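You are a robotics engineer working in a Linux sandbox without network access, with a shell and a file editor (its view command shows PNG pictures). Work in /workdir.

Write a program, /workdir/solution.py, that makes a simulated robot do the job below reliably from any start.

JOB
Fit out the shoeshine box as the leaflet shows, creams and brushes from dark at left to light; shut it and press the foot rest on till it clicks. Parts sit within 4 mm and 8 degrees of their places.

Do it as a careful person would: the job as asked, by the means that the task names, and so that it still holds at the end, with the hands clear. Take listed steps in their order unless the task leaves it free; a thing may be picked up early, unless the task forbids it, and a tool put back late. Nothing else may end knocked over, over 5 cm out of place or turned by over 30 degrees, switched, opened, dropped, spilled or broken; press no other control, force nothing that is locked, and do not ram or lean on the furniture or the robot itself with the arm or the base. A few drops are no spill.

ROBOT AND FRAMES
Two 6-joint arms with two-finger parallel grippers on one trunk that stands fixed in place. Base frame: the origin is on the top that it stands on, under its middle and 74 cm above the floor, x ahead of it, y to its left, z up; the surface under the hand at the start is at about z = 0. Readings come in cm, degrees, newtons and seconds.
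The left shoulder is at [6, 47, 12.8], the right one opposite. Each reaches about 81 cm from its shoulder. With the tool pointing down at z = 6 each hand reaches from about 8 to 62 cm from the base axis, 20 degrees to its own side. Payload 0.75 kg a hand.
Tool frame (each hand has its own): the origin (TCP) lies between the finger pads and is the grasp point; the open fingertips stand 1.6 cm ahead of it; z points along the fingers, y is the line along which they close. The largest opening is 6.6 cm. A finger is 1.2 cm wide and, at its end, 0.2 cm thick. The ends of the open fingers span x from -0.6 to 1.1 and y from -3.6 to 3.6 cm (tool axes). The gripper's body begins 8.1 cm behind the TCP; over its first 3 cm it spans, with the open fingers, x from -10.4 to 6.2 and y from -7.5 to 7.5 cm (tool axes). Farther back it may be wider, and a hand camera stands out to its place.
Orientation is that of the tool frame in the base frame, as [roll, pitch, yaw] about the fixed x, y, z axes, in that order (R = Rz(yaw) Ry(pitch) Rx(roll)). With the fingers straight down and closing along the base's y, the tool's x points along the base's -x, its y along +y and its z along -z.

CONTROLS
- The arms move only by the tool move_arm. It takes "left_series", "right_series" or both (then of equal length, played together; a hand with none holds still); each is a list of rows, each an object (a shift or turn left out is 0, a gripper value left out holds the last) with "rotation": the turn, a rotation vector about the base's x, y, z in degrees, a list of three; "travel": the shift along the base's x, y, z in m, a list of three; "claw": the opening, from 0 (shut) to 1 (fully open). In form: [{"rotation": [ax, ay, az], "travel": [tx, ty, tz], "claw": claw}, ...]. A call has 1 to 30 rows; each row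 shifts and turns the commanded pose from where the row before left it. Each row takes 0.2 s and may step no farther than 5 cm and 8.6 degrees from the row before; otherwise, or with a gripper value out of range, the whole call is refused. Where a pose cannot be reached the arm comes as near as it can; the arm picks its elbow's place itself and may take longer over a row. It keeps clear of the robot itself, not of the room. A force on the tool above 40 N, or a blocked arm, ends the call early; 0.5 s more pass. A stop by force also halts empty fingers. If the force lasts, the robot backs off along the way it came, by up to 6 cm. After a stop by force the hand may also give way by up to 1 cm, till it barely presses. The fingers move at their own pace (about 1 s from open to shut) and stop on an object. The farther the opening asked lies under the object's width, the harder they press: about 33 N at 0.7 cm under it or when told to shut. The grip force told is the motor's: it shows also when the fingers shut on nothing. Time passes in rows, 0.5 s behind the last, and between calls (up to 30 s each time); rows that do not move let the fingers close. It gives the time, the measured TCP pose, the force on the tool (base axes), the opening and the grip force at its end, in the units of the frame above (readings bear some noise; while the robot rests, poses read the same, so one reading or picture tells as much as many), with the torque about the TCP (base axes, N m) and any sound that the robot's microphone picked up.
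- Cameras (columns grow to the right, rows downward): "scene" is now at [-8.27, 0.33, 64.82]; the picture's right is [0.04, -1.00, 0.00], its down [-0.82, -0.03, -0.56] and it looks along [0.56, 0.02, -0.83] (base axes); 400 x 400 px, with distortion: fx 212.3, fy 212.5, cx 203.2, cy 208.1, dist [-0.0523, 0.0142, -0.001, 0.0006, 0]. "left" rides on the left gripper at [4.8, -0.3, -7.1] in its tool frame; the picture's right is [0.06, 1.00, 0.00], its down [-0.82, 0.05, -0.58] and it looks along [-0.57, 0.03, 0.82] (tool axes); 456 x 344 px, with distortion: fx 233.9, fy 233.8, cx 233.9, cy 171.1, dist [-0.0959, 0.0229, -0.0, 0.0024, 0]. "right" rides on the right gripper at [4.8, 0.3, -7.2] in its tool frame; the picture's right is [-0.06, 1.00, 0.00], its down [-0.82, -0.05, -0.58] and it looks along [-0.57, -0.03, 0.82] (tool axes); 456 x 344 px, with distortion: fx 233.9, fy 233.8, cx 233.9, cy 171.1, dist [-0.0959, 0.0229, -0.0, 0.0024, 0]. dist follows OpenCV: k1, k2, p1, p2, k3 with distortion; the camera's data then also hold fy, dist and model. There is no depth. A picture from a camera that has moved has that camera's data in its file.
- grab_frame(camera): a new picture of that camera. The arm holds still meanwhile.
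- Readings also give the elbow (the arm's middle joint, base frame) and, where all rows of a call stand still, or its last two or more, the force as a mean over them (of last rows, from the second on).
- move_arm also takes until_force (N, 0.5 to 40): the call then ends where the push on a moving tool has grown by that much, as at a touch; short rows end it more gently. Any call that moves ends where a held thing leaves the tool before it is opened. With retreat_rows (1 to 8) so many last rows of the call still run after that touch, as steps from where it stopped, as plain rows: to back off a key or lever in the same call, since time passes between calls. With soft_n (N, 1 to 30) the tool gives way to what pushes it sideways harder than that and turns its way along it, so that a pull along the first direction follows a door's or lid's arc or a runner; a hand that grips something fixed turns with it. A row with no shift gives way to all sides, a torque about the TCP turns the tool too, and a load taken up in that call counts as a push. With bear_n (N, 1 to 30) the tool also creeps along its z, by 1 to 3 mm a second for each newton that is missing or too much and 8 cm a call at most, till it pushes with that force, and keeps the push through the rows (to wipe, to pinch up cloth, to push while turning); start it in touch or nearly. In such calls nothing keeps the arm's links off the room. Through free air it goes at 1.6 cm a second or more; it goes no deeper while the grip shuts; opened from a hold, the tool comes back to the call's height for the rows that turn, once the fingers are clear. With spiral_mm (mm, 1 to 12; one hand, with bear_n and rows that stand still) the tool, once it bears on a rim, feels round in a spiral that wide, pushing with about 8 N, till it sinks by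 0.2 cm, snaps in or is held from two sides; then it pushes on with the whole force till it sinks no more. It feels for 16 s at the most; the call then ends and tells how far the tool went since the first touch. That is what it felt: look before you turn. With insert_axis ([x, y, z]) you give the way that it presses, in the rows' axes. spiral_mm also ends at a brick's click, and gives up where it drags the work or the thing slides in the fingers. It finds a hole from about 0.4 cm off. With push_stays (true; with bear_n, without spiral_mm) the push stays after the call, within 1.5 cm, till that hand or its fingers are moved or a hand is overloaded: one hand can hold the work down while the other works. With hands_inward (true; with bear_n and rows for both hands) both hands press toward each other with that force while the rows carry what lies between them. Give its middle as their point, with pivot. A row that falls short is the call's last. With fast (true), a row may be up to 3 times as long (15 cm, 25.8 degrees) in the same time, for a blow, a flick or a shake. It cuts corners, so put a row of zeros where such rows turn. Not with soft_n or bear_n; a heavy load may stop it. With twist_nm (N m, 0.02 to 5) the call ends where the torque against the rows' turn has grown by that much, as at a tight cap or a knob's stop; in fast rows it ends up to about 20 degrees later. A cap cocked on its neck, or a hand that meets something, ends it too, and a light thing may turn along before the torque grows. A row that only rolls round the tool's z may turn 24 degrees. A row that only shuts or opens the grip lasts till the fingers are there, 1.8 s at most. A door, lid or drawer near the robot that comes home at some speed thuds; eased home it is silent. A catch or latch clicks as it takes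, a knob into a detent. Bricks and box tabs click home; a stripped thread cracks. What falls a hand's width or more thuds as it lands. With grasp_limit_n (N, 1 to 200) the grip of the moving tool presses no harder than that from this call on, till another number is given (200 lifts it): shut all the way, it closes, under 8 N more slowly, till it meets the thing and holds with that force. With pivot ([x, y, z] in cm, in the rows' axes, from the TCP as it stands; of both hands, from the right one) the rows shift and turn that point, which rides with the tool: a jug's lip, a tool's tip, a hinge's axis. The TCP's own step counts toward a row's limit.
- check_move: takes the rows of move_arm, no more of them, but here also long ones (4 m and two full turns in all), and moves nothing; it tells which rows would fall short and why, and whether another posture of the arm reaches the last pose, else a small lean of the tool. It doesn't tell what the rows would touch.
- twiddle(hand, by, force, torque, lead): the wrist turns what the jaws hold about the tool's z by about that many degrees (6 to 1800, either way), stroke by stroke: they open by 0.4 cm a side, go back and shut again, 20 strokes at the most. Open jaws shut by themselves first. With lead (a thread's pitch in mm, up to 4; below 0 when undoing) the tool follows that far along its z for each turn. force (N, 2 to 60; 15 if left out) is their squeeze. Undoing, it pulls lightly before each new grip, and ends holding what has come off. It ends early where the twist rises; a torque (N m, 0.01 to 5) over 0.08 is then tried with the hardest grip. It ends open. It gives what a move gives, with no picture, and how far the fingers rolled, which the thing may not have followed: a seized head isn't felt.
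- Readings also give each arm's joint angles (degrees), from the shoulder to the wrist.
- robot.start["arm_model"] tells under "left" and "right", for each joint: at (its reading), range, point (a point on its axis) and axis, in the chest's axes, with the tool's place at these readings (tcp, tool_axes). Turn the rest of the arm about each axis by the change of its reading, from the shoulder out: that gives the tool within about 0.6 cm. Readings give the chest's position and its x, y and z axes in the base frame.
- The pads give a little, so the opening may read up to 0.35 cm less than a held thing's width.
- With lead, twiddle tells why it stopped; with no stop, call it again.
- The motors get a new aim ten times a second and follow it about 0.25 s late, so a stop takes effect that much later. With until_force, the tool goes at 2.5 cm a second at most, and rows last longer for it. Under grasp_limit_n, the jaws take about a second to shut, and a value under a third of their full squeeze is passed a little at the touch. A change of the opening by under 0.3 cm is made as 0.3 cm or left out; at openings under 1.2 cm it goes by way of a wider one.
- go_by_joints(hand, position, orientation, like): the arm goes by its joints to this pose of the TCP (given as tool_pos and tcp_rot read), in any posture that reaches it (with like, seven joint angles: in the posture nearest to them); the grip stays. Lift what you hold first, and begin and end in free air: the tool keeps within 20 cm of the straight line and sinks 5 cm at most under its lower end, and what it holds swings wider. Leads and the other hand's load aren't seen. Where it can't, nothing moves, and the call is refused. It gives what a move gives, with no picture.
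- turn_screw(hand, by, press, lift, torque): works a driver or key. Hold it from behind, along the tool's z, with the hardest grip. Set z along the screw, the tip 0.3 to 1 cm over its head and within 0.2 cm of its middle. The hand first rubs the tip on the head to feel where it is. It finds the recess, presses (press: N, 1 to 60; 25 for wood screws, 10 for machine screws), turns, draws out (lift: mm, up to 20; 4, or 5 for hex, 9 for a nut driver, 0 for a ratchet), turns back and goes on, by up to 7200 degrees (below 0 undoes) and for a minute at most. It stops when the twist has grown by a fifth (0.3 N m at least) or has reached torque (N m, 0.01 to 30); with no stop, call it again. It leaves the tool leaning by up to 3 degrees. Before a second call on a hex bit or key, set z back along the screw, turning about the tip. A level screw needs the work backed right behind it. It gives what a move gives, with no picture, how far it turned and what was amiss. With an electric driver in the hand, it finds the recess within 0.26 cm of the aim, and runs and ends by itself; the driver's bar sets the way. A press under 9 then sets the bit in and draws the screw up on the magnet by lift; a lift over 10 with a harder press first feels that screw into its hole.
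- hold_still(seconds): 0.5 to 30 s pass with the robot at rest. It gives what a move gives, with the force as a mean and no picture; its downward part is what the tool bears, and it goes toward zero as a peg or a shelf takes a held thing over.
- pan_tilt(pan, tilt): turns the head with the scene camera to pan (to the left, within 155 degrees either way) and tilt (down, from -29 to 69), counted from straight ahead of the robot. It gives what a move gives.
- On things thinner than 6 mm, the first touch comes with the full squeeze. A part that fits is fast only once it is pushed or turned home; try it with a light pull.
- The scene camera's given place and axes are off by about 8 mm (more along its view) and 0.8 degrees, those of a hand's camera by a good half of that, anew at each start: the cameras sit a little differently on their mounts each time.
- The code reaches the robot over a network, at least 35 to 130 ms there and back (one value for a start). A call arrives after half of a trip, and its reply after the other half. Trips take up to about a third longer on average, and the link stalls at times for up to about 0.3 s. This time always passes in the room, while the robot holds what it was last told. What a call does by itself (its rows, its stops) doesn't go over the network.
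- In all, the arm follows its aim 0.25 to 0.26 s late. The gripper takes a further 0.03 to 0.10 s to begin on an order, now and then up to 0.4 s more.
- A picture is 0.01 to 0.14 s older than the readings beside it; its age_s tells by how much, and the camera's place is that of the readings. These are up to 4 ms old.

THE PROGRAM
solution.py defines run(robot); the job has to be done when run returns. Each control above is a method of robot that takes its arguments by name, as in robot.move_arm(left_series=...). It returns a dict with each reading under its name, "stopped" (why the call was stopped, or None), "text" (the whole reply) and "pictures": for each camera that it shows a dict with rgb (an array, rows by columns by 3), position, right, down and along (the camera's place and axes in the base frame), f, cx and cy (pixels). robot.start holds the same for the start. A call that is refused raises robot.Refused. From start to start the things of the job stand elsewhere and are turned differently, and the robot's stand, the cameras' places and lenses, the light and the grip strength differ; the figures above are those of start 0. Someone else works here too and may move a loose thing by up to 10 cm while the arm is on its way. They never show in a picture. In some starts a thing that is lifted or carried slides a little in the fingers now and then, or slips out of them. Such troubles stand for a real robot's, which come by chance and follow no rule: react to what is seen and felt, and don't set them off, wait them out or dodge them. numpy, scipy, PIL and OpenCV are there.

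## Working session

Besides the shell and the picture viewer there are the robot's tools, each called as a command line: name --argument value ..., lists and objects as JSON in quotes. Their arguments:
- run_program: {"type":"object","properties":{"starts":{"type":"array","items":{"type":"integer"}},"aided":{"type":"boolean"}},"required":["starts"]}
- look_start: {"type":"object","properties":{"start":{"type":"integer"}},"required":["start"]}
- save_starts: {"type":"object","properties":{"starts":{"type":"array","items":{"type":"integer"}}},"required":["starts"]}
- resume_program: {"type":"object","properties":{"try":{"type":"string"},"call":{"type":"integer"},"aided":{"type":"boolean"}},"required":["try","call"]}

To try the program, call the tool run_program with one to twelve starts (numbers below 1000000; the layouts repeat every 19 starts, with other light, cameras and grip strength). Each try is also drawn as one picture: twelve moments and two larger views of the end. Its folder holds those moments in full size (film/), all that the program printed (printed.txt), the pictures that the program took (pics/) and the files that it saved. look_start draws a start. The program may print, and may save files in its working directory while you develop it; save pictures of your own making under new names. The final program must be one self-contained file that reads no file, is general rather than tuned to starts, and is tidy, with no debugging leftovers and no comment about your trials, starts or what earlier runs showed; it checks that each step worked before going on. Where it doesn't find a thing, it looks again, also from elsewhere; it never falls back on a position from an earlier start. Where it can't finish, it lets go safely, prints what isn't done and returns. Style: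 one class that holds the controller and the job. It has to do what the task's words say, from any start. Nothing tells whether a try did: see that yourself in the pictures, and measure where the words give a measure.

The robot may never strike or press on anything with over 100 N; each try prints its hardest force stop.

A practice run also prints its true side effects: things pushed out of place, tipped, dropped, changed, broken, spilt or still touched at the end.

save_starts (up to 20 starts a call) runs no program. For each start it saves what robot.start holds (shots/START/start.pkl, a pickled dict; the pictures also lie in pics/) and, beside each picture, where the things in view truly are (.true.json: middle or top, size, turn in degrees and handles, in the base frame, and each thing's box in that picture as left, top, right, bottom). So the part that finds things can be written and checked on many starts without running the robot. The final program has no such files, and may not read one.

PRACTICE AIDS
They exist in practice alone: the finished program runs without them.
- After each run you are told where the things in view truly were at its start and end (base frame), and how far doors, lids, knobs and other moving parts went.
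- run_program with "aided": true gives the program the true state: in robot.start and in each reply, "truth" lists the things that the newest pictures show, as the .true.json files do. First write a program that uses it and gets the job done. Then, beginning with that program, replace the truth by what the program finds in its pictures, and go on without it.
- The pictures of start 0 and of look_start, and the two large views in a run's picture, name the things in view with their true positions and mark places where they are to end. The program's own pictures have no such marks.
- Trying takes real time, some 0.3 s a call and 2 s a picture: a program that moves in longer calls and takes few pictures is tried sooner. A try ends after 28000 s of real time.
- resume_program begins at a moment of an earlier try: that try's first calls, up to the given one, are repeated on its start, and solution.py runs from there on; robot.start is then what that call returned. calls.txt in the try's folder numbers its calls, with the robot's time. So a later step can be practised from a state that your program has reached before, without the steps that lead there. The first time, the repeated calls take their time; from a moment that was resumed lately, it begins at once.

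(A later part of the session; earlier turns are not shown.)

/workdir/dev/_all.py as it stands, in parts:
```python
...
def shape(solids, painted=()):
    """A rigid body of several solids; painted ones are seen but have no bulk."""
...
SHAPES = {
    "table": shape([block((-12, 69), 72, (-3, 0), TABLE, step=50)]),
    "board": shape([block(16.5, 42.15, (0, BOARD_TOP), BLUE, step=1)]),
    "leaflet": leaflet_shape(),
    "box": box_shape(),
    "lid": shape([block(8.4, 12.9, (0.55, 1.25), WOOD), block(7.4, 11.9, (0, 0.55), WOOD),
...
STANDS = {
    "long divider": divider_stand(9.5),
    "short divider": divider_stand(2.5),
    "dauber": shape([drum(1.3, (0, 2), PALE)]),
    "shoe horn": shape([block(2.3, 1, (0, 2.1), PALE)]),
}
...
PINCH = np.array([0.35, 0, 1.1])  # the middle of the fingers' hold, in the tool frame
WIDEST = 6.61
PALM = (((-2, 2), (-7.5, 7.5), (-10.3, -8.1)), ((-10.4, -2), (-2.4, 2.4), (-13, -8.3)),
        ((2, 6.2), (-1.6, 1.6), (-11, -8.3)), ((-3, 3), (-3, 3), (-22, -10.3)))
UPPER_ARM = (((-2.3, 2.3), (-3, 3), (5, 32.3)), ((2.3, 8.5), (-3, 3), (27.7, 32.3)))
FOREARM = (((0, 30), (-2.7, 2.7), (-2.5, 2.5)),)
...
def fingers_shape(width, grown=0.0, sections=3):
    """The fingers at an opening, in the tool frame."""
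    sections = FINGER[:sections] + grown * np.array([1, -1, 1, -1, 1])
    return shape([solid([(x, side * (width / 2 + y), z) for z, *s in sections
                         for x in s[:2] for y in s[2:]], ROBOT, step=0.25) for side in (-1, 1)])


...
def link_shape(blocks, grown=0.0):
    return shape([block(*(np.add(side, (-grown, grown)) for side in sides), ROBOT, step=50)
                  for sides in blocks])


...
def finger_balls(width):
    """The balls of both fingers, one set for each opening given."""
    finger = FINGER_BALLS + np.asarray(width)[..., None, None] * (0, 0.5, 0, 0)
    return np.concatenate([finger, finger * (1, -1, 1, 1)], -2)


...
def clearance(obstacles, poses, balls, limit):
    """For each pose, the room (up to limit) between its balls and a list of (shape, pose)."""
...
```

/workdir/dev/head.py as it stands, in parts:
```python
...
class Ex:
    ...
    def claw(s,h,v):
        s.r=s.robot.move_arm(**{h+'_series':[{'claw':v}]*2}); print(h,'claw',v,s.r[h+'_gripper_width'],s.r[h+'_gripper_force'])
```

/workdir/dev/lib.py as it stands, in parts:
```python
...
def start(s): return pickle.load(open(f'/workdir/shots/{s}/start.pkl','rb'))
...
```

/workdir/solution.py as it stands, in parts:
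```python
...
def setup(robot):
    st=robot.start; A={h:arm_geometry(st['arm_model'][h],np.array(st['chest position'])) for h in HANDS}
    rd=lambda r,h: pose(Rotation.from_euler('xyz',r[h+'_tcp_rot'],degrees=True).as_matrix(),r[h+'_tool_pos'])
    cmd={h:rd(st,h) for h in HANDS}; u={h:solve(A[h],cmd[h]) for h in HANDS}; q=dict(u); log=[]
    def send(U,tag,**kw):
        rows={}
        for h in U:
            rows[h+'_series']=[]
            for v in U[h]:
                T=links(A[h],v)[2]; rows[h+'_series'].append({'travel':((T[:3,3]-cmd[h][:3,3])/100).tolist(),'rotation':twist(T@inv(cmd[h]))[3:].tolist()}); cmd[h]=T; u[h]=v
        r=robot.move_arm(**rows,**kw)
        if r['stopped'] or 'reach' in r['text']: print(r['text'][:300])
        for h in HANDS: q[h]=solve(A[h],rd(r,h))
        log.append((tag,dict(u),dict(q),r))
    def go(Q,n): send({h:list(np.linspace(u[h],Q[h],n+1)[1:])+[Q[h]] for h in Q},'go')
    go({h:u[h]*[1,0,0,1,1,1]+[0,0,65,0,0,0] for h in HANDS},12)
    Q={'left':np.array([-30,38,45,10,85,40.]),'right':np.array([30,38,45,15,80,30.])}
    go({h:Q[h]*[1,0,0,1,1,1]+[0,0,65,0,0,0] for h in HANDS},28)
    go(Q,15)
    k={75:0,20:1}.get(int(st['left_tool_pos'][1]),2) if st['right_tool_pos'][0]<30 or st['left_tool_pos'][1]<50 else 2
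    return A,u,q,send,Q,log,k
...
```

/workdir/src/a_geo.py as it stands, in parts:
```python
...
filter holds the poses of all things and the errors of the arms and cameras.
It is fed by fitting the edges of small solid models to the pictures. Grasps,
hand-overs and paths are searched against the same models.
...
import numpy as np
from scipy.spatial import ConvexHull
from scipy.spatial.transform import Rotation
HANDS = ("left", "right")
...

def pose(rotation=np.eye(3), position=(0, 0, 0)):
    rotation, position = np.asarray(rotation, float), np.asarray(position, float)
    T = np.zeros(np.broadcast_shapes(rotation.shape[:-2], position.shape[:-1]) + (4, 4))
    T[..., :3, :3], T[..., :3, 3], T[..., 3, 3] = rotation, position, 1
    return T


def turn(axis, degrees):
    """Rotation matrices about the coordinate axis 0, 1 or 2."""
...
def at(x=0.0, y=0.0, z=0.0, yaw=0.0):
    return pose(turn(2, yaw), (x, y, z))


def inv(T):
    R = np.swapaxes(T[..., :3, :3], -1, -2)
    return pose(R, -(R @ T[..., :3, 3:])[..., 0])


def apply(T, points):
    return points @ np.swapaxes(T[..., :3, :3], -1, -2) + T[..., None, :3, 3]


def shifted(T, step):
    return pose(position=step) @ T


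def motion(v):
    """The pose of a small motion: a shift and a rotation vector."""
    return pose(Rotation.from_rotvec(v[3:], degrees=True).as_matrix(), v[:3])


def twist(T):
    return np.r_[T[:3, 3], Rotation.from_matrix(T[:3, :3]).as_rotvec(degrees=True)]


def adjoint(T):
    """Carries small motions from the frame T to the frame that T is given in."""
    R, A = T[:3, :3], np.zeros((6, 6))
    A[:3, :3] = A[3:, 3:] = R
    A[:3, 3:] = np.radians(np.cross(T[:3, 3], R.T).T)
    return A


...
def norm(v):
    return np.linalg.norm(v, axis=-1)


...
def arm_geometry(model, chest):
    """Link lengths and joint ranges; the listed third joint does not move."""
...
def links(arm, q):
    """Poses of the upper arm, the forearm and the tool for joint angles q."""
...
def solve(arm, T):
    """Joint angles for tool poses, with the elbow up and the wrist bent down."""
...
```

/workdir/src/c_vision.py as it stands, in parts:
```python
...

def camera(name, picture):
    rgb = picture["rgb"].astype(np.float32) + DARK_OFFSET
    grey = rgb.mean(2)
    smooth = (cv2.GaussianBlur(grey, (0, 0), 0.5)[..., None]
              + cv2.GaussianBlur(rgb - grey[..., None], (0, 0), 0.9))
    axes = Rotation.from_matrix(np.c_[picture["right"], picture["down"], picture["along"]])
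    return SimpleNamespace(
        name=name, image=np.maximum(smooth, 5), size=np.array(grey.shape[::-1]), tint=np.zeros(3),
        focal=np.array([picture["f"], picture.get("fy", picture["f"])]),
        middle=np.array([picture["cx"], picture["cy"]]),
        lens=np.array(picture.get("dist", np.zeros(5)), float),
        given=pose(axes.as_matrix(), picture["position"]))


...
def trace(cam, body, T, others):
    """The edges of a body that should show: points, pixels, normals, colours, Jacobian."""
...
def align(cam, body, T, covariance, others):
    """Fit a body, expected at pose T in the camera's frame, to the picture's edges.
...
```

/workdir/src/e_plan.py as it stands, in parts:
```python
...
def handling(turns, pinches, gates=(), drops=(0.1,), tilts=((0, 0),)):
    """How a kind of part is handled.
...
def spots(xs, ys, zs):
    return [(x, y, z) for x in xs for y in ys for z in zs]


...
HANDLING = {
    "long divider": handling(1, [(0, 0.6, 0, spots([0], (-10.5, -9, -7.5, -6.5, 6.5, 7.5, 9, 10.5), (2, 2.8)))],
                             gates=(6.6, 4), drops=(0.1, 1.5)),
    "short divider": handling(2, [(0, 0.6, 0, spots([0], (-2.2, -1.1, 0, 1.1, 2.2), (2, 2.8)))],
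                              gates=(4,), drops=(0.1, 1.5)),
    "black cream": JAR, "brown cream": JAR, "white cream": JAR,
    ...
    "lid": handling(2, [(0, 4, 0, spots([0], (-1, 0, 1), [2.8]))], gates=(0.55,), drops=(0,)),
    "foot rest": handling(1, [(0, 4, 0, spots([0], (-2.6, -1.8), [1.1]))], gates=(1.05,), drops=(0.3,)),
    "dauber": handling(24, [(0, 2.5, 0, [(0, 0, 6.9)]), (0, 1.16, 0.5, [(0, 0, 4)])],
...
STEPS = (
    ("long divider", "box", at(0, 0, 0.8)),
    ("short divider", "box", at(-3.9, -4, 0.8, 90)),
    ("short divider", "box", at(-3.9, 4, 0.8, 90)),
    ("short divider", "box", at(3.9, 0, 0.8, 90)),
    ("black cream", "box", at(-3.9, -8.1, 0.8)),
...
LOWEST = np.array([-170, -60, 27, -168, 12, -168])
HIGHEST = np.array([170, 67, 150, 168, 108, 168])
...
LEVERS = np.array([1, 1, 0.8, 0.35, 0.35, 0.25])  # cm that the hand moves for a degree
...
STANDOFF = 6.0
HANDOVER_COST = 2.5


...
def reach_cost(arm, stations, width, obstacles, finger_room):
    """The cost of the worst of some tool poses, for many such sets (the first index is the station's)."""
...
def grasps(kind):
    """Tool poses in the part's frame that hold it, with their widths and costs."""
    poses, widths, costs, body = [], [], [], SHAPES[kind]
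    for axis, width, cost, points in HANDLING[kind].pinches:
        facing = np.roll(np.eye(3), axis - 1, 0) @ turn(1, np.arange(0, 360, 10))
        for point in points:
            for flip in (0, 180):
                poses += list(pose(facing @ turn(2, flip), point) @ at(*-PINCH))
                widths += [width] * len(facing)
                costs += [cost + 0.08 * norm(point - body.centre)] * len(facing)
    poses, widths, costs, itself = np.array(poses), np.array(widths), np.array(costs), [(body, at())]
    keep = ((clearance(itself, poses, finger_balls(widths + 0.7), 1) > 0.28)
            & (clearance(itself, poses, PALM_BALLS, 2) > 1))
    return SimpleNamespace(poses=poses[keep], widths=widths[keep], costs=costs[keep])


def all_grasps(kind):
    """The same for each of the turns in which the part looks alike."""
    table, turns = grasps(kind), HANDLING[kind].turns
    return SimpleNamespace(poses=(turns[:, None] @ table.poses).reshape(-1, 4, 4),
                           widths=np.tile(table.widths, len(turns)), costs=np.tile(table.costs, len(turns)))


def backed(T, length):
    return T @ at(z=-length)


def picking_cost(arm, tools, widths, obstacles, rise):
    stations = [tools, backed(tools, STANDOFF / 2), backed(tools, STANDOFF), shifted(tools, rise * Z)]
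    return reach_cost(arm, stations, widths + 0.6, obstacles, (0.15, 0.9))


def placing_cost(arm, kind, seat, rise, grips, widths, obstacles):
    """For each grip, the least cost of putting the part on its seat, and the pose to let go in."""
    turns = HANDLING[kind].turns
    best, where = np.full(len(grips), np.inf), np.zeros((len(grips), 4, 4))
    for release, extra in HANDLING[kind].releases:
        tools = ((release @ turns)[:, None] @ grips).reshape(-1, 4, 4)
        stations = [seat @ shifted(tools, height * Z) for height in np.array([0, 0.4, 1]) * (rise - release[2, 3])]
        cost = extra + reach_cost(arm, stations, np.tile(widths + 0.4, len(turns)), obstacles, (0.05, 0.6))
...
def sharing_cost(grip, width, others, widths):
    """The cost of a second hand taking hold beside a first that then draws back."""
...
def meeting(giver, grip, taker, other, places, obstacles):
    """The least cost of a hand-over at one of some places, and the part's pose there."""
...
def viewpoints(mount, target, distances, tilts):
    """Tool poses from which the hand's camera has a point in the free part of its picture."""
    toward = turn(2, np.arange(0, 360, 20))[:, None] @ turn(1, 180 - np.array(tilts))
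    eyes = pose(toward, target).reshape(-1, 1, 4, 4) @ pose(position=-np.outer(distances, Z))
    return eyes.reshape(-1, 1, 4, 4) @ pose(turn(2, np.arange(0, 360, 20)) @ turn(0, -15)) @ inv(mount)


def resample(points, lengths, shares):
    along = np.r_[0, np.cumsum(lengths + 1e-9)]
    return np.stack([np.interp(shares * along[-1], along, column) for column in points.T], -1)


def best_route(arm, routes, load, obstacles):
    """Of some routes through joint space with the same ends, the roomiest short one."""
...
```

```bash
cd /workdir; python3 - <<'E'
s=open('src/e_plan.py').read()
s=s.replace('''handling(1, [(0, 4, 0, spots([0], (-2.6, -1.8), [1.1]))], gates=(1.05,), drops=(0.3,)),''','''handling(1, [(0, 4, 0, spots([0], (-2.6, -1.8), [1.1])), (0, 5, 0.5, spots([0], (1.4, 2.2), [1.5]))],
                          gates=(1.05,), drops=(0.3,)),''')
s=s.replace("finger_balls(widths + 0.7), 1) > 0.28","finger_balls(widths + 0.7), 1) > 0.25")
s=s.replace('''def picking_cost(arm, tools, widths, obstacles, rise):
    stations = [tools, backed(tools, STANDOFF / 2), backed(tools, STANDOFF), shifted(tools, rise * Z)]
    return reach_cost(arm, stations, widths + 0.6, obstacles, (0.15, 0.9))
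''','''def picking_cost(arm, tools, widths, obstacles, rise):
    """For each tool pose, the least cost of picking there, and the pose, a little askew if need be."""
    best, where = np.full(len(tools), np.inf), tools.copy()
    pinches = apply(tools, PINCH[None])[:, 0]
    for skew in (0, -5, 5, -10, 10):
        T = shifted(at(yaw=skew) @ shifted(tools, -pinches), pinches)
        stations = [T, backed(T, STANDOFF / 2), backed(T, STANDOFF), shifted(T, rise * Z)]
        cost = SKEW_COST * abs(skew) + reach_cost(arm, stations, widths + 0.6, obstacles, (0.15, 0.9))
        better = cost < best
        best[better], where[better] = cost[better], T[better]
    return best, where
''').replace("HANDOVER_COST = 2.5","HANDOVER_COST = 2.5\nSKEW_COST = 0.2")
open('src/e_plan.py','w').write(s)
s=open('src/c_vision.py').read()
s=s.replace("def camera(name, picture):","def camera(picture):").replace("name=name, image","image")
open('src/c_vision.py','w').write(s)
E
cat > src/f_job.py <<'E'


# ------------------------------------------------------------- the controller

PLAY = 0.7 * np.array([0.25, 0.85, 0.7, 0.2, 0.3, 0.25])  # how far friction holds each joint back
ARM_DOUBT = (1, 1, 1, 3, 3, 3, 1)  # the offsets of the six joints, and the sag
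MOUNT_DOUBT = (0.28, 0.28, 0.4, 0.45, 0.45, 0.45)
HEAD_DOUBT = (0.6, 0.6, 0.9, 0.7, 0.7, 0.7)
PARKED = np.array([0, -5, 72, 0, 85, 0])


def spread(doubt, frame=at()):
    """The covariance of small motions whose parts are independent in the given frame."""
    root = adjoint(frame) * np.array(doubt)
    return root @ root.T


def sag(arm, q):
    """How hard the hand's weight pulls on each joint."""
    heights = links(arm, q[..., None, :] + 0.01 * np.eye(7, 6, -1))[2][..., 2, 3]
    return (heights[..., :1] - heights[..., 1:]) / 0.01


def tool_reading(reply, name):
    rotation = Rotation.from_euler("xyz", reply[name + "_tcp_rot"], degrees=True)
    return pose(rotation.as_matrix(), reply[name + "_tool_pos"])


class ShoeshineJob:
    """Keeps track of the scene, moves the arms and works through the leaflet's steps."""

    def __init__(self, robot):
        self.robot, start = robot, robot.start
        self.covariance, self.nodes, self.things = np.zeros((0, 0)), [], []
        self.arms = [self.add_arm(name, start) for name in HANDS]
        self.arms[0].other, self.arms[1].other = self.arms[::-1]
        self.head = self.add_node(None, camera(start["pictures"]["scene"]).given, spread(HEAD_DOUBT), name="scene")
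        self.add_thing("table", at(), np.zeros((6, 6)))

    # ------------------------------------------------------------ the filter

    def extend(self, covariance):
        size = len(self.covariance)
        self.covariance = block_diag(self.covariance, covariance)
        return slice(size, len(self.covariance))

    def add_node(self, parent, local, covariance, **fields):
        """A frame whose uncertain pose is given in its parent's frame."""
        node = SimpleNamespace(parent=parent, local=local, index=self.extend(covariance), **fields)
        self.nodes.append(node)
        return node

    def add_thing(self, kind, local, covariance, parent=None, body=None):
        thing = self.add_node(parent, local, covariance, kind=kind, body=body or SHAPES[kind], step=None, missed=0)
        self.things.append(thing)
        return thing

    def add_arm(self, name, start):
        arm = arm_geometry(start["arm_model"][name], np.array(start["chest position"]))
        arm.name, arm.held, arm.width = name, None, start[name + "_gripper_width"]
        arm.index, arm.errors = self.extend(np.diag(np.square(ARM_DOUBT))), np.zeros(7)
        arm.reading = arm.command = solve(arm, tool_reading(start, name))
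        arm.lead, arm.side = np.zeros(6), np.zeros(6)
        arm.lens = camera(start["pictures"][name])
        arm.mount = inv(tool_reading(start, name)) @ arm.lens.given
        arm.eye = self.add_node(arm, arm.mount, spread(MOUNT_DOUBT), name=name)
        self.refresh(arm)
        return arm

    def offsets(self, arm, q):
        return arm.errors[:6] + arm.errors[6] * sag(arm, q)

    def refresh(self, arm):
        """Where the arm truly is, and how that depends on its errors."""
        arm.angles = arm.reading + self.offsets(arm, arm.reading)
        arm.upper_pose, arm.fore_pose, arm.pose = links(arm, arm.angles)
        moved = links(arm, arm.angles + 0.001 * np.eye(6))[2] @ inv(arm.pose)
        rates = np.array([twist(T) for T in moved]).T / 0.001
        arm.slopes = np.c_[rates, rates @ sag(arm, arm.reading)]

    def note(self, arm, tool):
        """Take in a new reading of the tool's pose; the offsets drift as the joints move."""
        reading = solve(arm, tool)
        drift = 0.12 ** 2 * np.minimum(norm(reading - arm.reading) / 60, 1) * np.array([0.3, 0.5, 0.5, 1, 1, 1, 0.1])
        self.covariance[arm.index, arm.index] += np.diag(drift)
        arm.reading = reading
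        self.refresh(arm)

    def place_of(self, node):
        if node is None:
            return at()
        return node.pose if hasattr(node, "eye") else self.place_of(node.parent) @ node.local

    def slopes(self, node):
        """How a frame moves, in the base frame, with the filter's errors."""
        if node is None:
            return np.zeros((6, len(self.covariance)))
        is_arm = hasattr(node, "eye")
        H = self.slopes(None if is_arm else node.parent)
        H[:, node.index] = node.slopes if is_arm else adjoint(self.place_of(node))
        return H

    def relative_slopes(self, node, other):
        return adjoint(inv(self.place_of(node))) @ (self.slopes(node) - self.slopes(other))

    def reset(self, thing, parent, local, covariance):
        thing.parent, thing.local, thing.missed = parent, local, 0
        self.covariance[thing.index] = self.covariance[:, thing.index] = 0
        self.covariance[thing.index, thing.index] = covariance

    def loosen(self, thing, covariance):
        self.covariance[thing.index, thing.index] += covariance

    def update(self, H, fit):
        gain = self.covariance @ H.T @ np.linalg.inv(fit.root).T
        self.covariance -= gain @ (np.eye(6) - np.linalg.inv(np.eye(6) + fit.information)) @ gain.T
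        change = gain @ fit.u
        for node in self.nodes:
            node.local = node.local @ motion(change[node.index])
        for arm in self.arms:
            arm.errors = arm.errors + change[arm.index]
            self.refresh(arm)

    # ---------------------------------------------------------------- seeing

    def bodies(self, *without):
        return [(t.body, self.place_of(t)) for t in self.things if all(t is not w for w in without)]

    def arm_bodies(self, arm, grown=0.0):
        return [(fingers_shape(round(arm.width, 1), grown), arm.pose), (link_shape(PALM, 3 * grown), arm.pose),
                (link_shape(FOREARM, 6 * grown), arm.fore_pose), (link_shape(UPPER_ARM, 6 * grown), arm.upper_pose)]

    def scenery(self, eye, *without):
        """All that a camera may see, in its own frame."""
        items, W = self.bodies(*without), inv(self.place_of(eye))
        for arm in self.arms:
            items += self.arm_bodies(arm, 0.06)[:1] if arm.eye is eye else self.arm_bodies(arm, 0.25)
        return [(body, W @ T) for body, T in items]

    def measure(self, cam, eye, node, others):
        """Fit a thing to a picture, and let the filter learn from a good fit."""
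        T, H = inv(self.place_of(eye)) @ self.place_of(node), self.relative_slopes(node, eye)
        blur = 0.012 + 0.0012 * norm(apply(T, node.body.centre)[0])
        noise = spread([blur] * 3 + [np.degrees(blur / norm(node.body.half))] * 3, at(*node.body.centre))
        fit = align(cam, node.body, T, H @ self.covariance @ H.T + noise, others)
        if fit and fit.quality > 0.33 and fit.u @ fit.u < 25:
            self.update(H, fit)
        return fit

    def look(self, eye, last=None):
        """Take a picture and measure all things in it, the surest first."""
        cam = camera(self.robot.grab_frame(camera=eye.name)["pictures"][eye.name])
        if eye.parent:
            self.note(eye.parent, cam.given @ inv(eye.parent.mount))
        for thing in sorted(self.things[1:], key=lambda t: (t is last, t.kind != "box", -norm(t.body.half))):
            thing.fit = self.measure(cam, eye, thing, self.scenery(eye, thing))
        return cam

    def check_mount(self, arm, cam):
        """The open fingers show where the camera sits on the hand."""
        fingers = SimpleNamespace(parent=arm, local=at(), body=fingers_shape(round(arm.width, 2), sections=2))
        H = -adjoint(inv(arm.pose)) @ (self.slopes(arm.eye) - self.slopes(arm))
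        fit = align(cam, fingers.body, inv(arm.eye.local), H @ self.covariance @ H.T + spread([0.02] * 3 + [0.1] * 3), [])
        if fit and fit.quality > 0.3:
            self.update(H, fit)
        return fit

    # ---------------------------------------------------------------- moving

    def call(self, arm, rows, **options):
        """One call of move_arm; a call that ends early leaves the commanded pose unknown."""
        reply = self.robot.move_arm(**{arm.name + "_series": rows}, **options)
        for each in self.arms:
            self.note(each, tool_reading(reply, each.name))
            each.width = reply[each.name + "_gripper_width"]
        if reply["stopped"] or "reach" in reply["text"]:
            arm.command, arm.side = arm.reading + arm.lead, np.zeros(6)
            raise RuntimeError(f"the {arm.name} arm was stopped: {reply['stopped'] or 'out of reach'}")
        return reply

    def send(self, arm, commands):
        """Play commanded joint angles as rows of shifts and turns."""
        rows, before = [], links(arm, arm.command)[2]
        for T in links(arm, np.clip(commands, LOWEST - 5, HIGHEST + 3))[2]:
            travel, rotation = T[:3, 3] - before[:3, 3], twist(T @ inv(before))[3:]
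            count = int(max(norm(travel) / 4.8, norm(rotation) / 8.4)) + 1
            rows += [{"travel": (travel / count / 100).tolist(), "rotation": (rotation / count).tolist()}] * count
            before = T
        arm.command = solve(arm, before)
        for first in range(0, len(rows), 30):
            self.call(arm, rows[first:first + 30])

    def drive(self, arm, path, pace):
        """Follow true joint angles, leading each joint by its friction and its sag."""
        tools = links(arm, path)[2]
        turns = Rotation.from_matrix(tools[1:, :3, :3] @ np.swapaxes(tools[:-1, :3, :3], 1, 2)).magnitude()
        efforts = np.maximum(norm(np.diff(tools[:, :3, 3], axis=0)), np.degrees(turns) / 1.8) / pace
        time = np.linspace(0, 1, int(efforts.sum()) + 3)[1:]
        path = resample(path, efforts, time - 0.05 * np.sin(2 * np.pi * time))
        path = path - self.offsets(arm, path)
        commands, anchor, far = [], arm.reading, norm(path[-1] - arm.reading) > 5
        for q in path:
            moves = np.abs(q - anchor) > 0.1
            arm.side, anchor = np.where(moves, np.sign(q - anchor), arm.side), np.where(moves, q, anchor)
            commands.append(q + arm.lead + arm.side * PLAY)
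        self.send(arm, commands + commands[-1:] * int(far))
        arm.lead = np.clip(arm.lead + (1 if far else 0.7) * (path[-1] - arm.reading), -3.5, 3.5)

    def glide(self, arm, target, pace=1.0):
        """Move the tool straight to a pose."""
        rotation, travel = twist(target @ inv(arm.pose))[3:], target[:3, 3] - arm.pose[:3, 3]
        shares = np.linspace(0, 1, 12)[:, None]
        turns = Rotation.from_rotvec(shares * rotation, degrees=True).as_matrix()
        path = solve(arm, pose(turns @ arm.pose[:3, :3], arm.pose[:3, 3] + shares * travel))
        if (path < LOWEST - 5).any() or (path > HIGHEST + 3).any() or np.abs(np.diff(path, axis=0)).max() > 20:
            raise RuntimeError(f"the {arm.name} arm cannot move straight there")
        self.drive(arm, path, pace)

    def nudge(self, arm, step):
        """Shift the commanded pose a little; a reversal of the waist needs an extra push."""
        across = turn(2, arm.angles[0])[:, 1]
        if abs(step @ across) > 0.04:
            step = step + 0.2 * across * (np.sign(step @ across) - arm.side[0])
        shares = np.linspace(0, 1, int(norm(step) / 0.55) + 2)[1:, None]
        commands = solve(arm, shifted(links(arm, arm.command)[2], shares * step))
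        arm.side = np.clip(arm.side + (commands[-1] - arm.command) / PLAY, -1, 1)
        self.send(arm, commands)

    def load(self, arm):
        """The balls of the fingers and of what they hold, in the tool frame."""
        balls = finger_balls(arm.width)[::2]
        if arm.held:
            points = arm.held.body.samples[:, 0]
            points = apply(arm.held.local, points[::max(1, len(points) // 120)])
            balls = np.r_[balls, np.c_[points, np.zeros(len(points))]]
        return balls

    def obstacles(self, arm, *without):
        """What an arm has to keep clear of when it travels."""
        return self.bodies(arm.held, *without) + self.arm_bodies(arm.other)

    def travel(self, arm, goal):
        """Go to true joint angles, lifting the arm on the way as far as it needs."""
        lifts = np.outer((0, 5, 11, 19, 32), np.eye(6)[1])
        for attempt in range(2):
            routes = np.array([(arm.angles, arm.angles - a, goal - b, goal) for a in lifts for b in lifts])
            route = best_route(arm, routes, self.load(arm), self.obstacles(arm))
            if route is not None:
                lengths = norm(np.diff(route, axis=0) * LEVERS)
                return self.drive(arm, resample(route, lengths, np.linspace(0, 1, 120)), 3.0)
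        raise RuntimeError(f"no free way for the {arm.name} arm")

    def park(self, arm):
        goal = PARKED * (1, 1, 1, 0, 1, 0) + np.clip(arm.angles, -60, 60) * (0, 0, 0, 0.5, 0, 1)
        if norm((goal - arm.angles)[:3]) > 8:
            self.travel(arm, goal)

    def set_opening(self, arm, width):
        if width == 0 or abs(width - arm.width) > 0.2:
            self.call(arm, [{"claw": min(width / WIDEST, 1.0)}])

    def opening_for(self, tool, width, obstacles):
        """The widest useful opening around a part that leaves the fingers some room."""
        spares = np.array([2.0, 1.5, 1.1, 0.8, 0.5])
        openings = np.clip(width + spares, 1.25, WIDEST)
        room = clearance(obstacles[2:], tool, finger_balls(openings), 2)
        return openings[np.argmax(np.minimum(spares / 2, room) + 0.01 * spares)]

    # ---------------------------------------------------------------- skills

    def seat_of(self, step):
        _, support, place = STEPS[step]
        return self.place_of(self.thing(support)) @ place

    def thing(self, kind):
        return next(t for t in self.things if t.kind == kind)

    def rise_for(self, step):
        """How high over its seat a part is clear of the box."""
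        kind, _, place = STEPS[step]
        inside = place[2, 3] < 1 and abs(place[1, 3]) < 12
        return 2.2 + (7.4 - place[2, 3] if inside else HANDLING[kind].gates[0])

    def placing(self, arm, thing, step, grips, widths):
        return placing_cost(arm, thing.kind, self.seat_of(step), self.rise_for(step), grips, widths, self.bodies(thing))

    def placing_costs(self, arm, thing, step):
        """What it costs an arm to place a part, for each of all its grasps."""
        table = grasps(thing.kind)
        costs = self.placing(arm, thing, step, table.poses, table.widths)[0] + table.costs
        return np.tile(costs, len(HANDLING[thing.kind].turns))

    def plan_handover(self, giver, thing, grip, width, onward):
        """The best way to pass on a part, given the cost of going on with each grasp."""
        table, best = all_grasps(thing.kind), SimpleNamespace(cost=np.inf)
        useful = np.argsort(onward)[:min(400, np.isfinite(onward).sum())]
        costs = onward[useful] + sharing_cost(grip, width, table.poses[useful], table.widths[useful])
        places = apply(self.place_of(self.thing("box")), np.array(spots((-6, 1), (-8, 0, 8), (17, 22))))
        for k in np.argsort(costs)[:6]:
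            if costs[k] + 0.5 < best.cost:
                other = table.poses[useful[k]]
                cost, part = meeting(giver, grip, giver.other, other, places, self.bodies(thing))
                if costs[k] + cost < best.cost:
                    best = SimpleNamespace(cost=costs[k] + cost, part=part, grip=other, width=table.widths[useful[k]])
        return best

    def plan_pick(self, thing, step):
        """The arm and the grasp with which a part gets to its seat most easily."""
        table, T, best = all_grasps(thing.kind), self.place_of(thing), SimpleNamespace(cost=np.inf)
        onward = {arm.name: self.placing_costs(arm, thing, step) for arm in self.arms}
        for arm in self.arms:
            picking, tools = picking_cost(arm, T @ table.poses, table.widths, self.bodies(thing), 3.2)
            options = [(picking[k] + onward[arm.name][k], k) for k in [np.argmin(picking + onward[arm.name])]]
            picking += table.costs + HANDOVER_COST
            for k in self.varied(table.poses, picking, 8):
                if picking[k] + onward[arm.other.name].min() + 0.8 < min(best.cost, *(o[0] for o in options)):
                    way = self.plan_handover(arm, thing, table.poses[k], table.widths[k], onward[arm.other.name])
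                    options.append((picking[k] + way.cost, k))
            cost, k = min(options)
            if cost < best.cost:
                best = SimpleNamespace(cost=cost, arm=arm, grip=table.poses[k], width=table.widths[k],
                                       tool=inv(T) @ tools[k])
        if np.isinf(best.cost):
            raise RuntimeError(f"no way to pick up the {thing.kind}")
        return best

    @staticmethod
    def varied(poses, costs, count):
        """The indices of a few cheap poses that differ from each other."""
        costs, handles = costs.copy(), apply(poses, np.array([PINCH, (0, 0, -8)])).reshape(-1, 6)
        while count and np.isfinite(costs.min()):
            k, count = costs.argmin(), count - 1
            costs[norm(handles - handles[k]) < 4] = np.inf
            yield k

    def take_hold(self, arm, thing, grip, width, tool):
        """Bring the fingers around a part, shut them, and make sure that they hold it."""
        def aim(back):
            return backed(self.place_of(thing) @ tool, back)

        self.set_opening(arm, self.opening_for(aim(0), width, self.obstacles(arm, thing)))
        self.travel(arm, solve(arm, aim(STANDOFF)))
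        for back in (STANDOFF / 2, 0):
            self.loosen(thing, spread((0.1, 0.1, 0.03, 0.3, 0.3, 0.8)))
            self.look(arm.eye, thing)
            self.glide(arm, aim(back))
        for _ in range(3):
            error = (apply(aim(0), PINCH) - apply(arm.pose, PINCH))[0]
            if norm(error) > 0.15:
                self.nudge(arm, 0.8 * error)
        held = inv(arm.pose) @ self.place_of(thing)
        self.set_opening(arm, 0)
        if not max(width - 0.5, 0.05) < arm.width < width + 0.4:
            raise RuntimeError(f"the fingers missed the {thing.kind}")
        return held

    def attach(self, arm, thing, grip, held):
        """The pads have centred the part and turned it square to them."""
        pinch, closing = apply(held @ grip, PINCH)[0], (held @ grip)[:3, 1]
        square = motion(np.r_[0, 0, 0, np.degrees(np.cross(closing, Y))])
        local = shifted(square @ shifted(held, -pinch), pinch * (1, 0, 1))
        self.reset(thing, arm, local, spread((0.12, 0.05, 0.12, 1.5, 2, 1.2), inv(local) @ at(*PINCH)))
        arm.held, arm.grip_width = thing, arm.width

    def pick_up(self, thing, step):
        plan = self.plan_pick(thing, step)
        self.park(plan.arm.other)
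        held = self.take_hold(plan.arm, thing, plan.grip, plan.width, plan.tool)
        self.attach(plan.arm, thing, plan.grip, held)
        self.glide(plan.arm, shifted(plan.arm.pose, 3.2 * Z))
        self.look(plan.arm.eye, thing)

    def carry(self, arm, target):
        """Bring the held part to a pose; it may slide in the fingers on the way."""
        thing = arm.held
        self.travel(arm, solve(arm, target @ inv(thing.local)))
        self.loosen(thing, spread((0.2, 0.02, 0.2, 0.7, 2.5, 0.7), inv(thing.local) @ at(*PINCH)))

    def hand_over(self, thing, step):
        giver, taker = thing.parent, thing.parent.other
        way = self.plan_handover(giver, thing, inv(thing.local), giver.width, self.placing_costs(taker, thing, step))
        if np.isinf(way.cost):
            raise RuntimeError(f"no way to hand over the {thing.kind}")
        self.park(taker)
        self.carry(giver, way.part)
        self.look(giver.eye, thing)
        held = self.take_hold(taker, thing, way.grip, way.width, way.grip)
        self.set_opening(giver, max(giver.width + 1.3, 1.5))
        giver.held = None
        self.attach(taker, thing, way.grip, held)
        self.glide(giver, backed(giver.pose, STANDOFF))
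        self.look(giver.eye, thing)
        self.park(giver)

    def watch_from(self, arm, thing, seat, heights):
        """Put the free hand where its camera tells most about a part on its way down."""
        worker = arm.other
        parts = [seat @ at(z=height) for height in heights]
        hands = [(body, T @ inv(thing.local)) for T in parts
                 for body in (fingers_shape(round(worker.width + 1, 1)), link_shape(PALM))]
        obstacles = self.obstacles(arm) + hands + [(thing.body, T) for T in parts]
        tools = viewpoints(arm.eye.local, apply(parts[0], thing.body.centre * 0.5)[0],
                           norm(thing.body.half) * 0.6 + np.array([13, 17, 22]), (25, 40, 55, 68))
        cost = reach_cost(arm, [tools.reshape(-1, 4, 4)], WIDEST, obstacles, (2.5, 4.5)).reshape(tools.shape[:2])
        cost += 0.002 * norm(solve(arm, tools) - arm.angles)
        tools, cost = tools[np.arange(len(cost)), cost.argmin(1)], cost.min(1)
        scene = self.bodies(thing) + hands[:2]
        corners = apply(at(), thing.body.half * np.array([(1, 1, 0), (-1, 1, 0), (1, -1, 0), (-1, -1, 0)]))
        best = (np.inf, None)
        for k in self.varied(tools, cost, 30):
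            W = inv(tools[k] @ arm.eye.local)
            others = [(body, W @ T) for body, T in scene] + [(fingers_shape(WIDEST), inv(arm.eye.local))]
            edges = trace(arm.lens, thing.body, W @ parts[0], others)
            information = (edges.jacobian.T * np.minimum(edges.length * 0.02, 0.2)) @ edges.jacobian
            prior = spread((0.3, 0.1, 0.3, 1.5, 3, 1.5), inv(thing.local) @ at(*PINCH))
            doubt = np.linalg.inv(np.linalg.inv(prior) + information)
            slopes = np.vstack([adjoint(at(*-corner))[:3] for corner in corners])
            best = min(best, (cost[k] + 15 * np.sqrt(np.trace(slopes @ doubt @ slopes.T) / 4), k))
        if best[1] is not None:
            self.set_opening(arm, WIDEST)
            self.travel(arm, solve(arm, tools[best[1]]))

    def look_with_both(self, arm, thing):
        self.look(arm.other.eye, thing)
        self.look(arm.eye, thing)

    def put_in(self, thing, step, release):
        """Lower the held part onto its seat through its gates, let go and draw back."""
        arm, rise, drop = thing.parent, self.rise_for(step), release[2, 3]
        gates = HANDLING[thing.kind].gates or (drop + 0.9,)

        def part(height):
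            return self.seat_of(step) @ shifted(release, (height - drop) * Z)

        def error(height):
            return part(height)[:3, 3] - self.place_of(thing)[:3, 3]

        self.carry(arm, part(rise))
        self.watch_from(arm.other, thing, part(0), (gates[-1] + 1, drop, rise))
        for gate in gates:
            for attempt in range(4):
                self.look_with_both(arm, thing)
                self.glide(arm, part(gate + 1.8) @ inv(thing.local))
                self.glide(arm, part(gate + 1.2) @ inv(thing.local))
                self.nudge(arm, error(gate + 0.7) * (0.8, 0.8, 0.7))
                self.look_with_both(arm, thing)
                for _ in range(7):
                    self.nudge(arm, error(gate + 0.4) * (0.8, 0.8, 0.5))
                    if norm(error(gate)[:2]) < 0.05:
                        break
                self.nudge(arm, error(max(gate - 0.9, drop - 0.3)) * (0, 0, 1))
                self.loosen(thing, spread((0.05, 0.02, 0.05, 0.5, 1, 0.5), inv(thing.local) @ at(*PINCH)))
                self.look_with_both(arm, thing)
                if error(max(gate - 0.45, drop + 0.25))[2] > 0:
                    break
                self.glide(arm, part(gate + 2.2) @ inv(thing.local))
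        if error(drop)[2] < -0.2:
            self.nudge(arm, error(drop) * (0.5, 0.5, 1))
        self.let_go(arm, step, release)

    def let_go(self, arm, step, release):
        thing, (_, support, place) = arm.held, STEPS[step]
        self.set_opening(arm, self.opening_for(arm.pose, arm.width + 0.1, self.bodies(thing)))
        arm.held, thing.step = None, step
        seated = place @ at(yaw=np.degrees(np.arctan2(release[1, 0], release[0, 0])))
        self.reset(thing, self.thing(support), seated, spread((0.15, 0.15, 0.4, 1.5, 1.5, 1.5)))
        self.glide(arm, shifted(arm.pose, (self.rise_for(step) - release[2, 3]) * Z))
        self.look_with_both(arm, thing)

    def do_step(self, step):
        kind = STEPS[step][0]
        thing = next(t for t in self.things if t.kind == kind and t.step is None)
        self.pick_up(thing, step)
        for _ in range(3):
            arm = thing.parent
            cost, release = self.placing(arm, thing, step, inv(thing.local)[None], np.array([arm.width + 0.1]))
            if np.isfinite(cost[0]):
                self.park(arm.other)
                return self.put_in(thing, step, release[0])
            self.hand_over(thing, step)

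    def raise_arms(self):
        for arm in self.arms:
            raised = np.r_[arm.angles[0], PARKED[1:3], arm.angles[3:]]
            self.drive(arm, np.linspace(arm.angles, raised, 20), 3.0)
            self.drive(arm, np.linspace(arm.angles, PARKED, 20), 3.0)

    def run(self):
        self.raise_arms()
        self.survey()
        for step in range(len(STEPS)):
            self.do_step(step)


def run(robot):
    ShoeshineJob(robot).run()
E
sed -i 's/^from scipy.spatial import ConvexHull/from scipy.linalg import block_diag\nfrom scipy.spatial import ConvexHull/' src/a_geo.py
cat > src/z_dev.py <<'E'


# DEV HOOKS
import pickle, time, traceback, os
np.set_printoptions(precision=2, suppress=True, linewidth=200)
LAYOUT=[('board',50.5,3.85,0,0),('box',47,-.5,.9,0),('lid',50.5,-29.8,.9,90),('long divider',63,-1,.9,0),('short divider',39,21,.9,90),('short divider',39,26,.9,90),('short divider',39,31,.9,90),('black cream',49,30.5,.9,0),('brown cream',49,38.5,.9,0),('white cream',49,22.5,.9,0),('black brush',63.2,37.5,.9,0),('cream brush',56,37.5,.9,0),('dauber',56.5,21,.9,0),('dauber',56.5,27,.9,0),('shoe horn',39,39,.9,0),('foot rest',63.3,23.1,.9,0)]
J=ShoeshineJob
LOG=[]
def P(*a): print(*a)
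def dev_survey(self):
    t=[t for t in self.robot.start['truth'] if 'leaflet' in t['name']][0]
    self.add_thing('leaflet',at(*t['centre'][:2],0,t['yaw']-90),spread((.3,.3,.05,.1,.1,.7)))
    for k,*v in LAYOUT:
        self.add_thing(k,at(*v),spread((.3,.3,.02,.05,.05,.5)))
        if k in STANDS: self.add_thing('stand',at(*v),spread((.3,.3,.02,.05,.05,.5)),body=STANDS[k])
    self.look(self.head)
    for arm in self.arms:
        s=1 if arm.name=='left' else -1
        for target in ((50,30*s,2),(47,8*s,4)):
            tools=viewpoints(arm.mount,np.array(target,float),(26,30),(10,25,40)).reshape(-1,4,4)
            c=reach_cost(arm,[tools],WIDEST,self.obstacles(arm),(4,7))+.003*norm(solve(arm,tools)-arm.angles)
            self.travel(arm,solve(arm,tools[c.argmin()])); cam=self.look(arm.eye); f=self.check_mount(arm,cam)
            P('mount',f and round(f.quality,2),twist(inv(arm.mount)@arm.eye.local),'errors',arm.errors)
        self.park(arm)
class Spy:
    def __init__(s,r): s.r=r; s.start=r.start; s.Refused=r.Refused; s.n=0; s.last={}; s.pic=None; s.clock=0
    def __getattr__(s,k):
        def f(**kw):
            s.n+=1; r=getattr(s.r,k)(**kw); s.clock=r.get('clock',s.clock)
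            if k=='grab_frame': s.pic=r
            else:
                s.last=r
                extra=[l for l in r['text'].split('\n') if not l.startswith(('clock','left_','right_','chest','head'))]
                if r['stopped'] or any(w in r['text'] for w in('sound','click','thud','reach')): P('  !!',s.n,r['stopped'],' | '.join(extra)[:400])
            return r
        return f
def wrap(name,after=None,before=None):
    old=getattr(J,name)
    def new(self,*a,**k):
        if before: before(self,*a,**k)
        r=old(self,*a,**k)
        if after: after(self,r,*a,**k)
        return r
    setattr(J,name,new)
def after_look(self,cam,eye,last=None):
    r=self.robot.pic
    LOG.append(dict(n=self.robot.n,eye=eye.name,C=self.place_of(eye),pic={k:v for k,v in r['pictures'][eye.name].items() if k!='rgb'},truth=r.get('truth'),last=last and last.kind,
        things=[(t.kind,[k for k,v in {**SHAPES,**{'+'+k:v for k,v in STANDS.items()}}.items() if v is t.body][0],self.place_of(t),getattr(t,'fit',None) and (t.fit.quality,t.fit.amount,t.fit.u@t.fit.u)) for t in self.things],
        arms=[(a.angles,a.width,a.pose,a.fore_pose,a.upper_pose,a.errors,a.reading) for a in self.arms]))
    f=last and last.fit; b=self.thing('box').fit if any(t.kind=='box' for t in self.things) else None
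    d=lambda f: f and 'q%.2f n%.0f u%.0f'%(f.quality,f.amount,f.u@f.u)
    P('  look',self.robot.n,eye.name,'box',d(b),'|',last and last.kind,d(f),'|',last and (twist(inv(self.seat_of(self.now))@self.place_of(last)) if norm(self.seat_of(self.now)[:3,3]-self.place_of(last)[:3,3])<12 else twist(self.place_of(last))))
def desc(T): return 'p%s z%s cam%s'%(T[:3,3].round(1),T[:3,2].round(2),T[:3,0].round(1))
wrap('look',after_look)
def before_step(self,step):
    self.now=step; P('STEP',step,STEPS[step][0],'call',self.robot.n,'clock',self.robot.clock,'cpu',round(time.process_time()))
    r=self.robot; self.robot=None
    names={id(v):k for k,v in {**SHAPES,**{'+'+k:v for k,v in STANDS.items()}}.items()}; B=[t.body for t in self.things]
    for t in self.things: t.body=names[id(t.body)]; t.fit=None
    pickle.dump(self.__dict__,open('ckpt%d.pkl'%r.n,'wb'))
    for t,b in zip(self.things,B): t.body=b
    self.robot=r
wrap('do_step',before=before_step)
wrap('plan_pick',lambda s,r,th,st: P(' plan',r.arm.name,'%.2f'%r.cost,desc(s.place_of(th)@r.tool),solve(r.arm,s.place_of(th)@r.tool).round()))
wrap('attach',lambda s,r,arm,th,g,h: P(' holds',s.robot.n,arm.name,'width',arm.width,'miss',twist(h@g)))
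wrap('put_in',before=lambda s,th,st,rel: P(' put',th.parent.name,twist(rel),desc(s.seat_of(st)@rel@inv(th.local)),solve(th.parent,s.seat_of(st)@rel@inv(th.local)).round()))
wrap('hand_over',before=lambda s,th,st: P(' handover',s.robot.n))
def after_move(tag):
    def f(s,r,arm,*a):
        if arm.held and norm(s.seat_of(s.now)[:3,3]-s.place_of(arm.held)[:3,3])<12:
            P('   ',tag,s.robot.n,twist(inv(s.seat_of(s.now))@s.place_of(arm.held)),'F',s.robot.last[arm.name+'_wrist_force'],arm.width)
    return f
wrap('nudge',after_move('nudge')); wrap('glide',after_move('glide'))
def run(robot):
    job=J(Spy(robot)); first=0
    try:
        if CKPT:
            r=job.robot; job.__dict__=pickle.load(open(CKPT,'rb')); job.robot=r; r.n=int(CKPT.split('ckpt')[-1][:-4]); first=job.now
            for t in job.things: t.body=STANDS[t.body[1:]] if t.body[0]=='+' else SHAPES[t.body]
        else:
            job.now=0; job.raise_arms(); dev_survey(job)
        for step in range(first,LAST+1):
            if step not in SKIP: job.do_step(step)
    except Exception: traceback.print_exc(file=__import__('sys').stdout)
    pickle.dump(LOG,open('log.pkl','wb'))
E
cat > build.sh <<'E'
#!/bin/bash
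# build.sh [dev 'CKPT=None;LAST=13;SKIP=()']
cd /workdir; cat src/[a-y]_*.py > solution.py
if [ "$1" = dev ]; then echo "CKPT=None;LAST=13;SKIP=();$2" >> solution.py; cat src/z_dev.py >> solution.py; fi
python3 -m py_compile solution.py && wc -l solution.py
E
chmod +x build.sh; ./build.sh dev 'LAST=2'
cat > dev/dry.py <<'E'
import sys,pickle,json,os,types,numpy as np
os.makedirs('/tmp/dry',exist_ok=True); os.chdir('/tmp/dry')
exec(compile(open('/workdir/solution.py').read(),'/workdir/solution.py','exec'))
class Fake:
    Refused=ValueError
    def __init__(s,n):
        s.start=pickle.load(open(f'/workdir/shots/{n}/start.pkl','rb')); s.start['truth']=json.load(open(f'/workdir/shots/{n}/pics/000_scene.true.json'))['things']
        s.T={h:tool_reading(s.start,h) for h in HANDS}; s.w={h:6.61 for h in HANDS}; s.t=0
    def move_arm(s,**k):
        for h in HANDS:
            for r in k.get(h+'_series',[]):
                s.t+=.2; s.T[h]=pose(motion(np.r_[0,0,0,r.get('rotation',[0,0,0])])[:3,:3]@s.T[h][:3,:3],s.T[h][:3,3]+100*np.array(r.get('travel',[0,0,0])))
                if 'claw' in r: s.w[h]=r['claw']*6.61 or WID[0]
        s.t+=.5; o=dict(stopped=None,text='',clock=round(s.t))
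        for h in HANDS: o.update({h+'_tcp_rot':Rotation.from_matrix(s.T[h][:3,:3]).as_euler('xyz',degrees=True),h+'_tool_pos':s.T[h][:3,3],h+'_gripper_width':s.w[h],h+'_wrist_force':[0,0,0]})
        return o
WID=[0]; PLAY=PLAY*0+1e-6
wrap('take_hold',before=lambda s,arm,th,g,w,t: WID.__setitem__(0,w))
J.look=lambda s,*a: None; J.check_mount=lambda s,*a: None
_P=P
def P(*a):
    if not a[0].startswith(('   ','mount',' holds')): _P(*a)
LAST=13
for n in sys.argv[1:]: print('START',n); run(Fake(int(n)))
E
time python3 dev/dry.py 0
```

```text
1391 solution.py
START 0
STEP 0 long divider call 10 clock 25 cpu 1
 plan right 5.39 p[ 62.9 -10.8   4.6] z[ 0.08  0.86 -0.5 ] cam[-0.  -0.5 -0.9] [ 19.  63.  41.  63.  63. -90.]
 handover 16
 put left [0.  0.  0.1 0.  0.  0. ] p[47.   6.7  4.7] z[-0.   -0.34 -0.94] cam[ 0.  -0.9  0.3] [ -39.   41.   65.  -17.   62. -123.]
STEP 1 short divider call 41 clock 74 cpu 2
Traceback (most recent call last):
  File "/workdir/solution.py", line 1389, in run
    if step not in SKIP: job.do_step(step)
                         ~~~~~~~~~~~^^^^^^
  File "/workdir/solution.py", line 1347, in new
    r=old(self,*a,**k)
  File "/workdir/solution.py", line 1282, in do_step
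    self.pick_up(thing, step)
    ~~~~~~~~~~~~^^^^^^^^^^^^^
  File "/workdir/solution.py", line 1175, in pick_up
    plan = self.plan_pick(thing, step)
  File "/workdir/solution.py", line 1347, in new
    r=old(self,*a,**k)
  File "/workdir/solution.py", line 1133, in plan_pick
    raise RuntimeError(f"no way to pick up the {thing.kind}")
RuntimeError: no way to pick up the short divider
real	0m2.964s
user	0m2.457s
sys	0m0.151s
```

```bash
cd /workdir; python3 - <<'E'
s=open('src/f_job.py').read()
a=s.index('    def plan_handover'); b=s.index('    def take_hold')
s=s[:a]+'''    def plan_handover(self, giver, thing, grips, widths, costs, onward):
        """The best way to pass on a part, given the costs of some grips and of all onward grasps."""
        table, best = all_grasps(thing.kind), SimpleNamespace(cost=np.inf)
        firsts, seconds = varied(grips, costs, 50), varied(table.poses, onward, 120)
        pairs = [(costs[i] + onward[k] + cost, i, k) for i in firsts for k, cost in zip(
            seconds, sharing_cost(grips[i], widths[i], table.poses[seconds], table.widths[seconds]))]
        places = apply(self.place_of(self.thing("box")), np.array(spots((-6, 1), (-8, 0, 8), (17, 22))))
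        for cost, i, k in sorted(pairs)[:25]:
            if cost + 0.7 < best.cost:
                extra, part = meeting(giver, grips[i], giver.other, table.poses[k], places, self.bodies(thing))
                if cost + extra < best.cost:
                    best = SimpleNamespace(cost=cost + extra, first=i, part=part, grip=table.poses[k], width=table.widths[k])
        return best

    def plan_pick(self, thing, step):
        """The arm and the grasp with which a part gets to its seat most easily."""
        table, T, best = all_grasps(thing.kind), self.place_of(thing), SimpleNamespace(cost=np.inf)
        onward = {arm.name: self.placing_costs(arm, thing, step) for arm in self.arms}
        for arm in self.arms:
            picking, tools = picking_cost(arm, T @ table.poses, table.widths, self.bodies(thing), 3.2)
            k = np.argmin(picking + onward[arm.name])
            cost = picking[k] + onward[arm.name][k]
            picking += table.costs + HANDOVER_COST
            if picking.min() + onward[arm.other.name].min() < min(cost, best.cost):
                way = self.plan_handover(arm, thing, table.poses, table.widths, picking, onward[arm.other.name])
                if way.cost < cost:
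                    cost, k = way.cost, way.first
            if cost < best.cost:
                best = SimpleNamespace(cost=cost, arm=arm, grip=table.poses[k], width=table.widths[k],
                                       tool=inv(T) @ tools[k])
        if np.isinf(best.cost):
            raise RuntimeError(f"no way to pick up the {thing.kind}")
        return best

'''+s[b:]
s=s.replace("self.varied(tools, cost, 30)","varied(tools, cost, 30, 5)")
s=s.replace("way = self.plan_handover(giver, thing, inv(thing.local), giver.width, self.placing_costs(taker, thing, step))","way = self.plan_handover(giver, thing, inv(thing.local)[None], [giver.width], np.zeros(1),\n                                 self.placing_costs(taker, thing, step))")
open('src/f_job.py','w').write(s)
s=open('src/e_plan.py').read()
s=s.replace('''def backed(T, length):''','''def varied(poses, costs, count, apart=2.5):
    """The indices of some cheap tool poses that differ from each other."""
    marks = apply(poses, np.array([PINCH, PINCH, PINCH, (2, 0, -6)])).reshape(-1, 12)
    costs, chosen = costs.copy(), []
    while len(chosen) < count and np.isfinite(costs.min()):
        chosen.append(costs.argmin())
        costs[norm(marks - marks[chosen[-1]]) < apart] = np.inf
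    return np.array(chosen, int)


def backed(T, length):''')
s=s.replace("(-2.2, -1.1, 0, 1.1, 2.2)","(-2.6, -1.3, 0, 1.3, 2.6)")
open('src/e_plan.py','w').write(s)
s=open('src/z_dev.py').read()
s=s.replace("wrap('hand_over',","wrap('plan_handover',lambda s,r,g,th,G,*a: P(' way %.2f'%r.cost,*((desc(G[r.first]),'->',desc(r.grip),'at',twist(r.part).round()) if r.cost<99 else ())))\nwrap('hand_over',")
open('src/z_dev.py','w').write(s)
E
./build.sh dev; time python3 dev/dry.py 0
```

```text
1394 solution.py
START 0
STEP 0 long divider call 10 clock 25 cpu 1
 way 6.46 p[0.  9.6 3.8] z[ 0.   -0.77 -0.64] cam[ 0.   0.6 -0.8] -> p[ 0. -7.  3.] z[ 0.    0.17 -0.98] cam[0.  1.  0.2] at [ 42. -10.  14.   4.  -9.   7.]
 way 5.38 p[-0.  -9.8  3.7] z[ 0.    0.87 -0.5 ] cam[ 0.  -0.5 -0.9] -> p[0.  6.5 3.2] z[ 0.   -0.34 -0.94] cam[ 0.   0.9 -0.3] at [48.  9. 15.  4. -9.  7.]
 plan right 5.38 p[ 62.9 -10.8   4.6] z[ 0.08  0.86 -0.5 ] cam[-0.  -0.5 -0.9] [ 19.  63.  41.  63.  63. -90.]
 handover 16
 way 0.86 p[-0.  -9.8  3.7] z[ 0.    0.87 -0.5 ] cam[-0.  -0.5 -0.9] -> p[0.  6.5 3.2] z[ 0.   -0.34 -0.94] cam[ 0.   0.9 -0.3] at [41. -7. 15.  4. -9.  7.]
 put left [0.  0.  0.1 0.  0.  0. ] p[47.  6.  5.] z[ 0.   -0.34 -0.94] cam[-0.   0.9 -0.3] [-40.  41.  63. -17.  63.  56.]
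STEP 1 short divider call 41 clock 73 cpu 2
 way inf
Traceback (most recent call last):
  File "/workdir/solution.py", line 1392, in run
    if step not in SKIP: job.do_step(step)
                         ~~~~~~~~~~~^^^^^^
  File "/workdir/solution.py", line 1349, in new
    r=old(self,*a,**k)
  File "/workdir/solution.py", line 1284, in do_step
    self.pick_up(thing, step)
    ~~~~~~~~~~~~^^^^^^^^^^^^^
  File "/workdir/solution.py", line 1176, in pick_up
    plan = self.plan_pick(thing, step)
  File "/workdir/solution.py", line 1349, in new
    r=old(self,*a,**k)
  File "/workdir/solution.py", line 1143, in plan_pick
    raise RuntimeError(f"no way to pick up the {thing.kind}")
RuntimeError: no way to pick up the short divider
real	0m2.736s
user	0m2.328s
sys	0m0.134s
```

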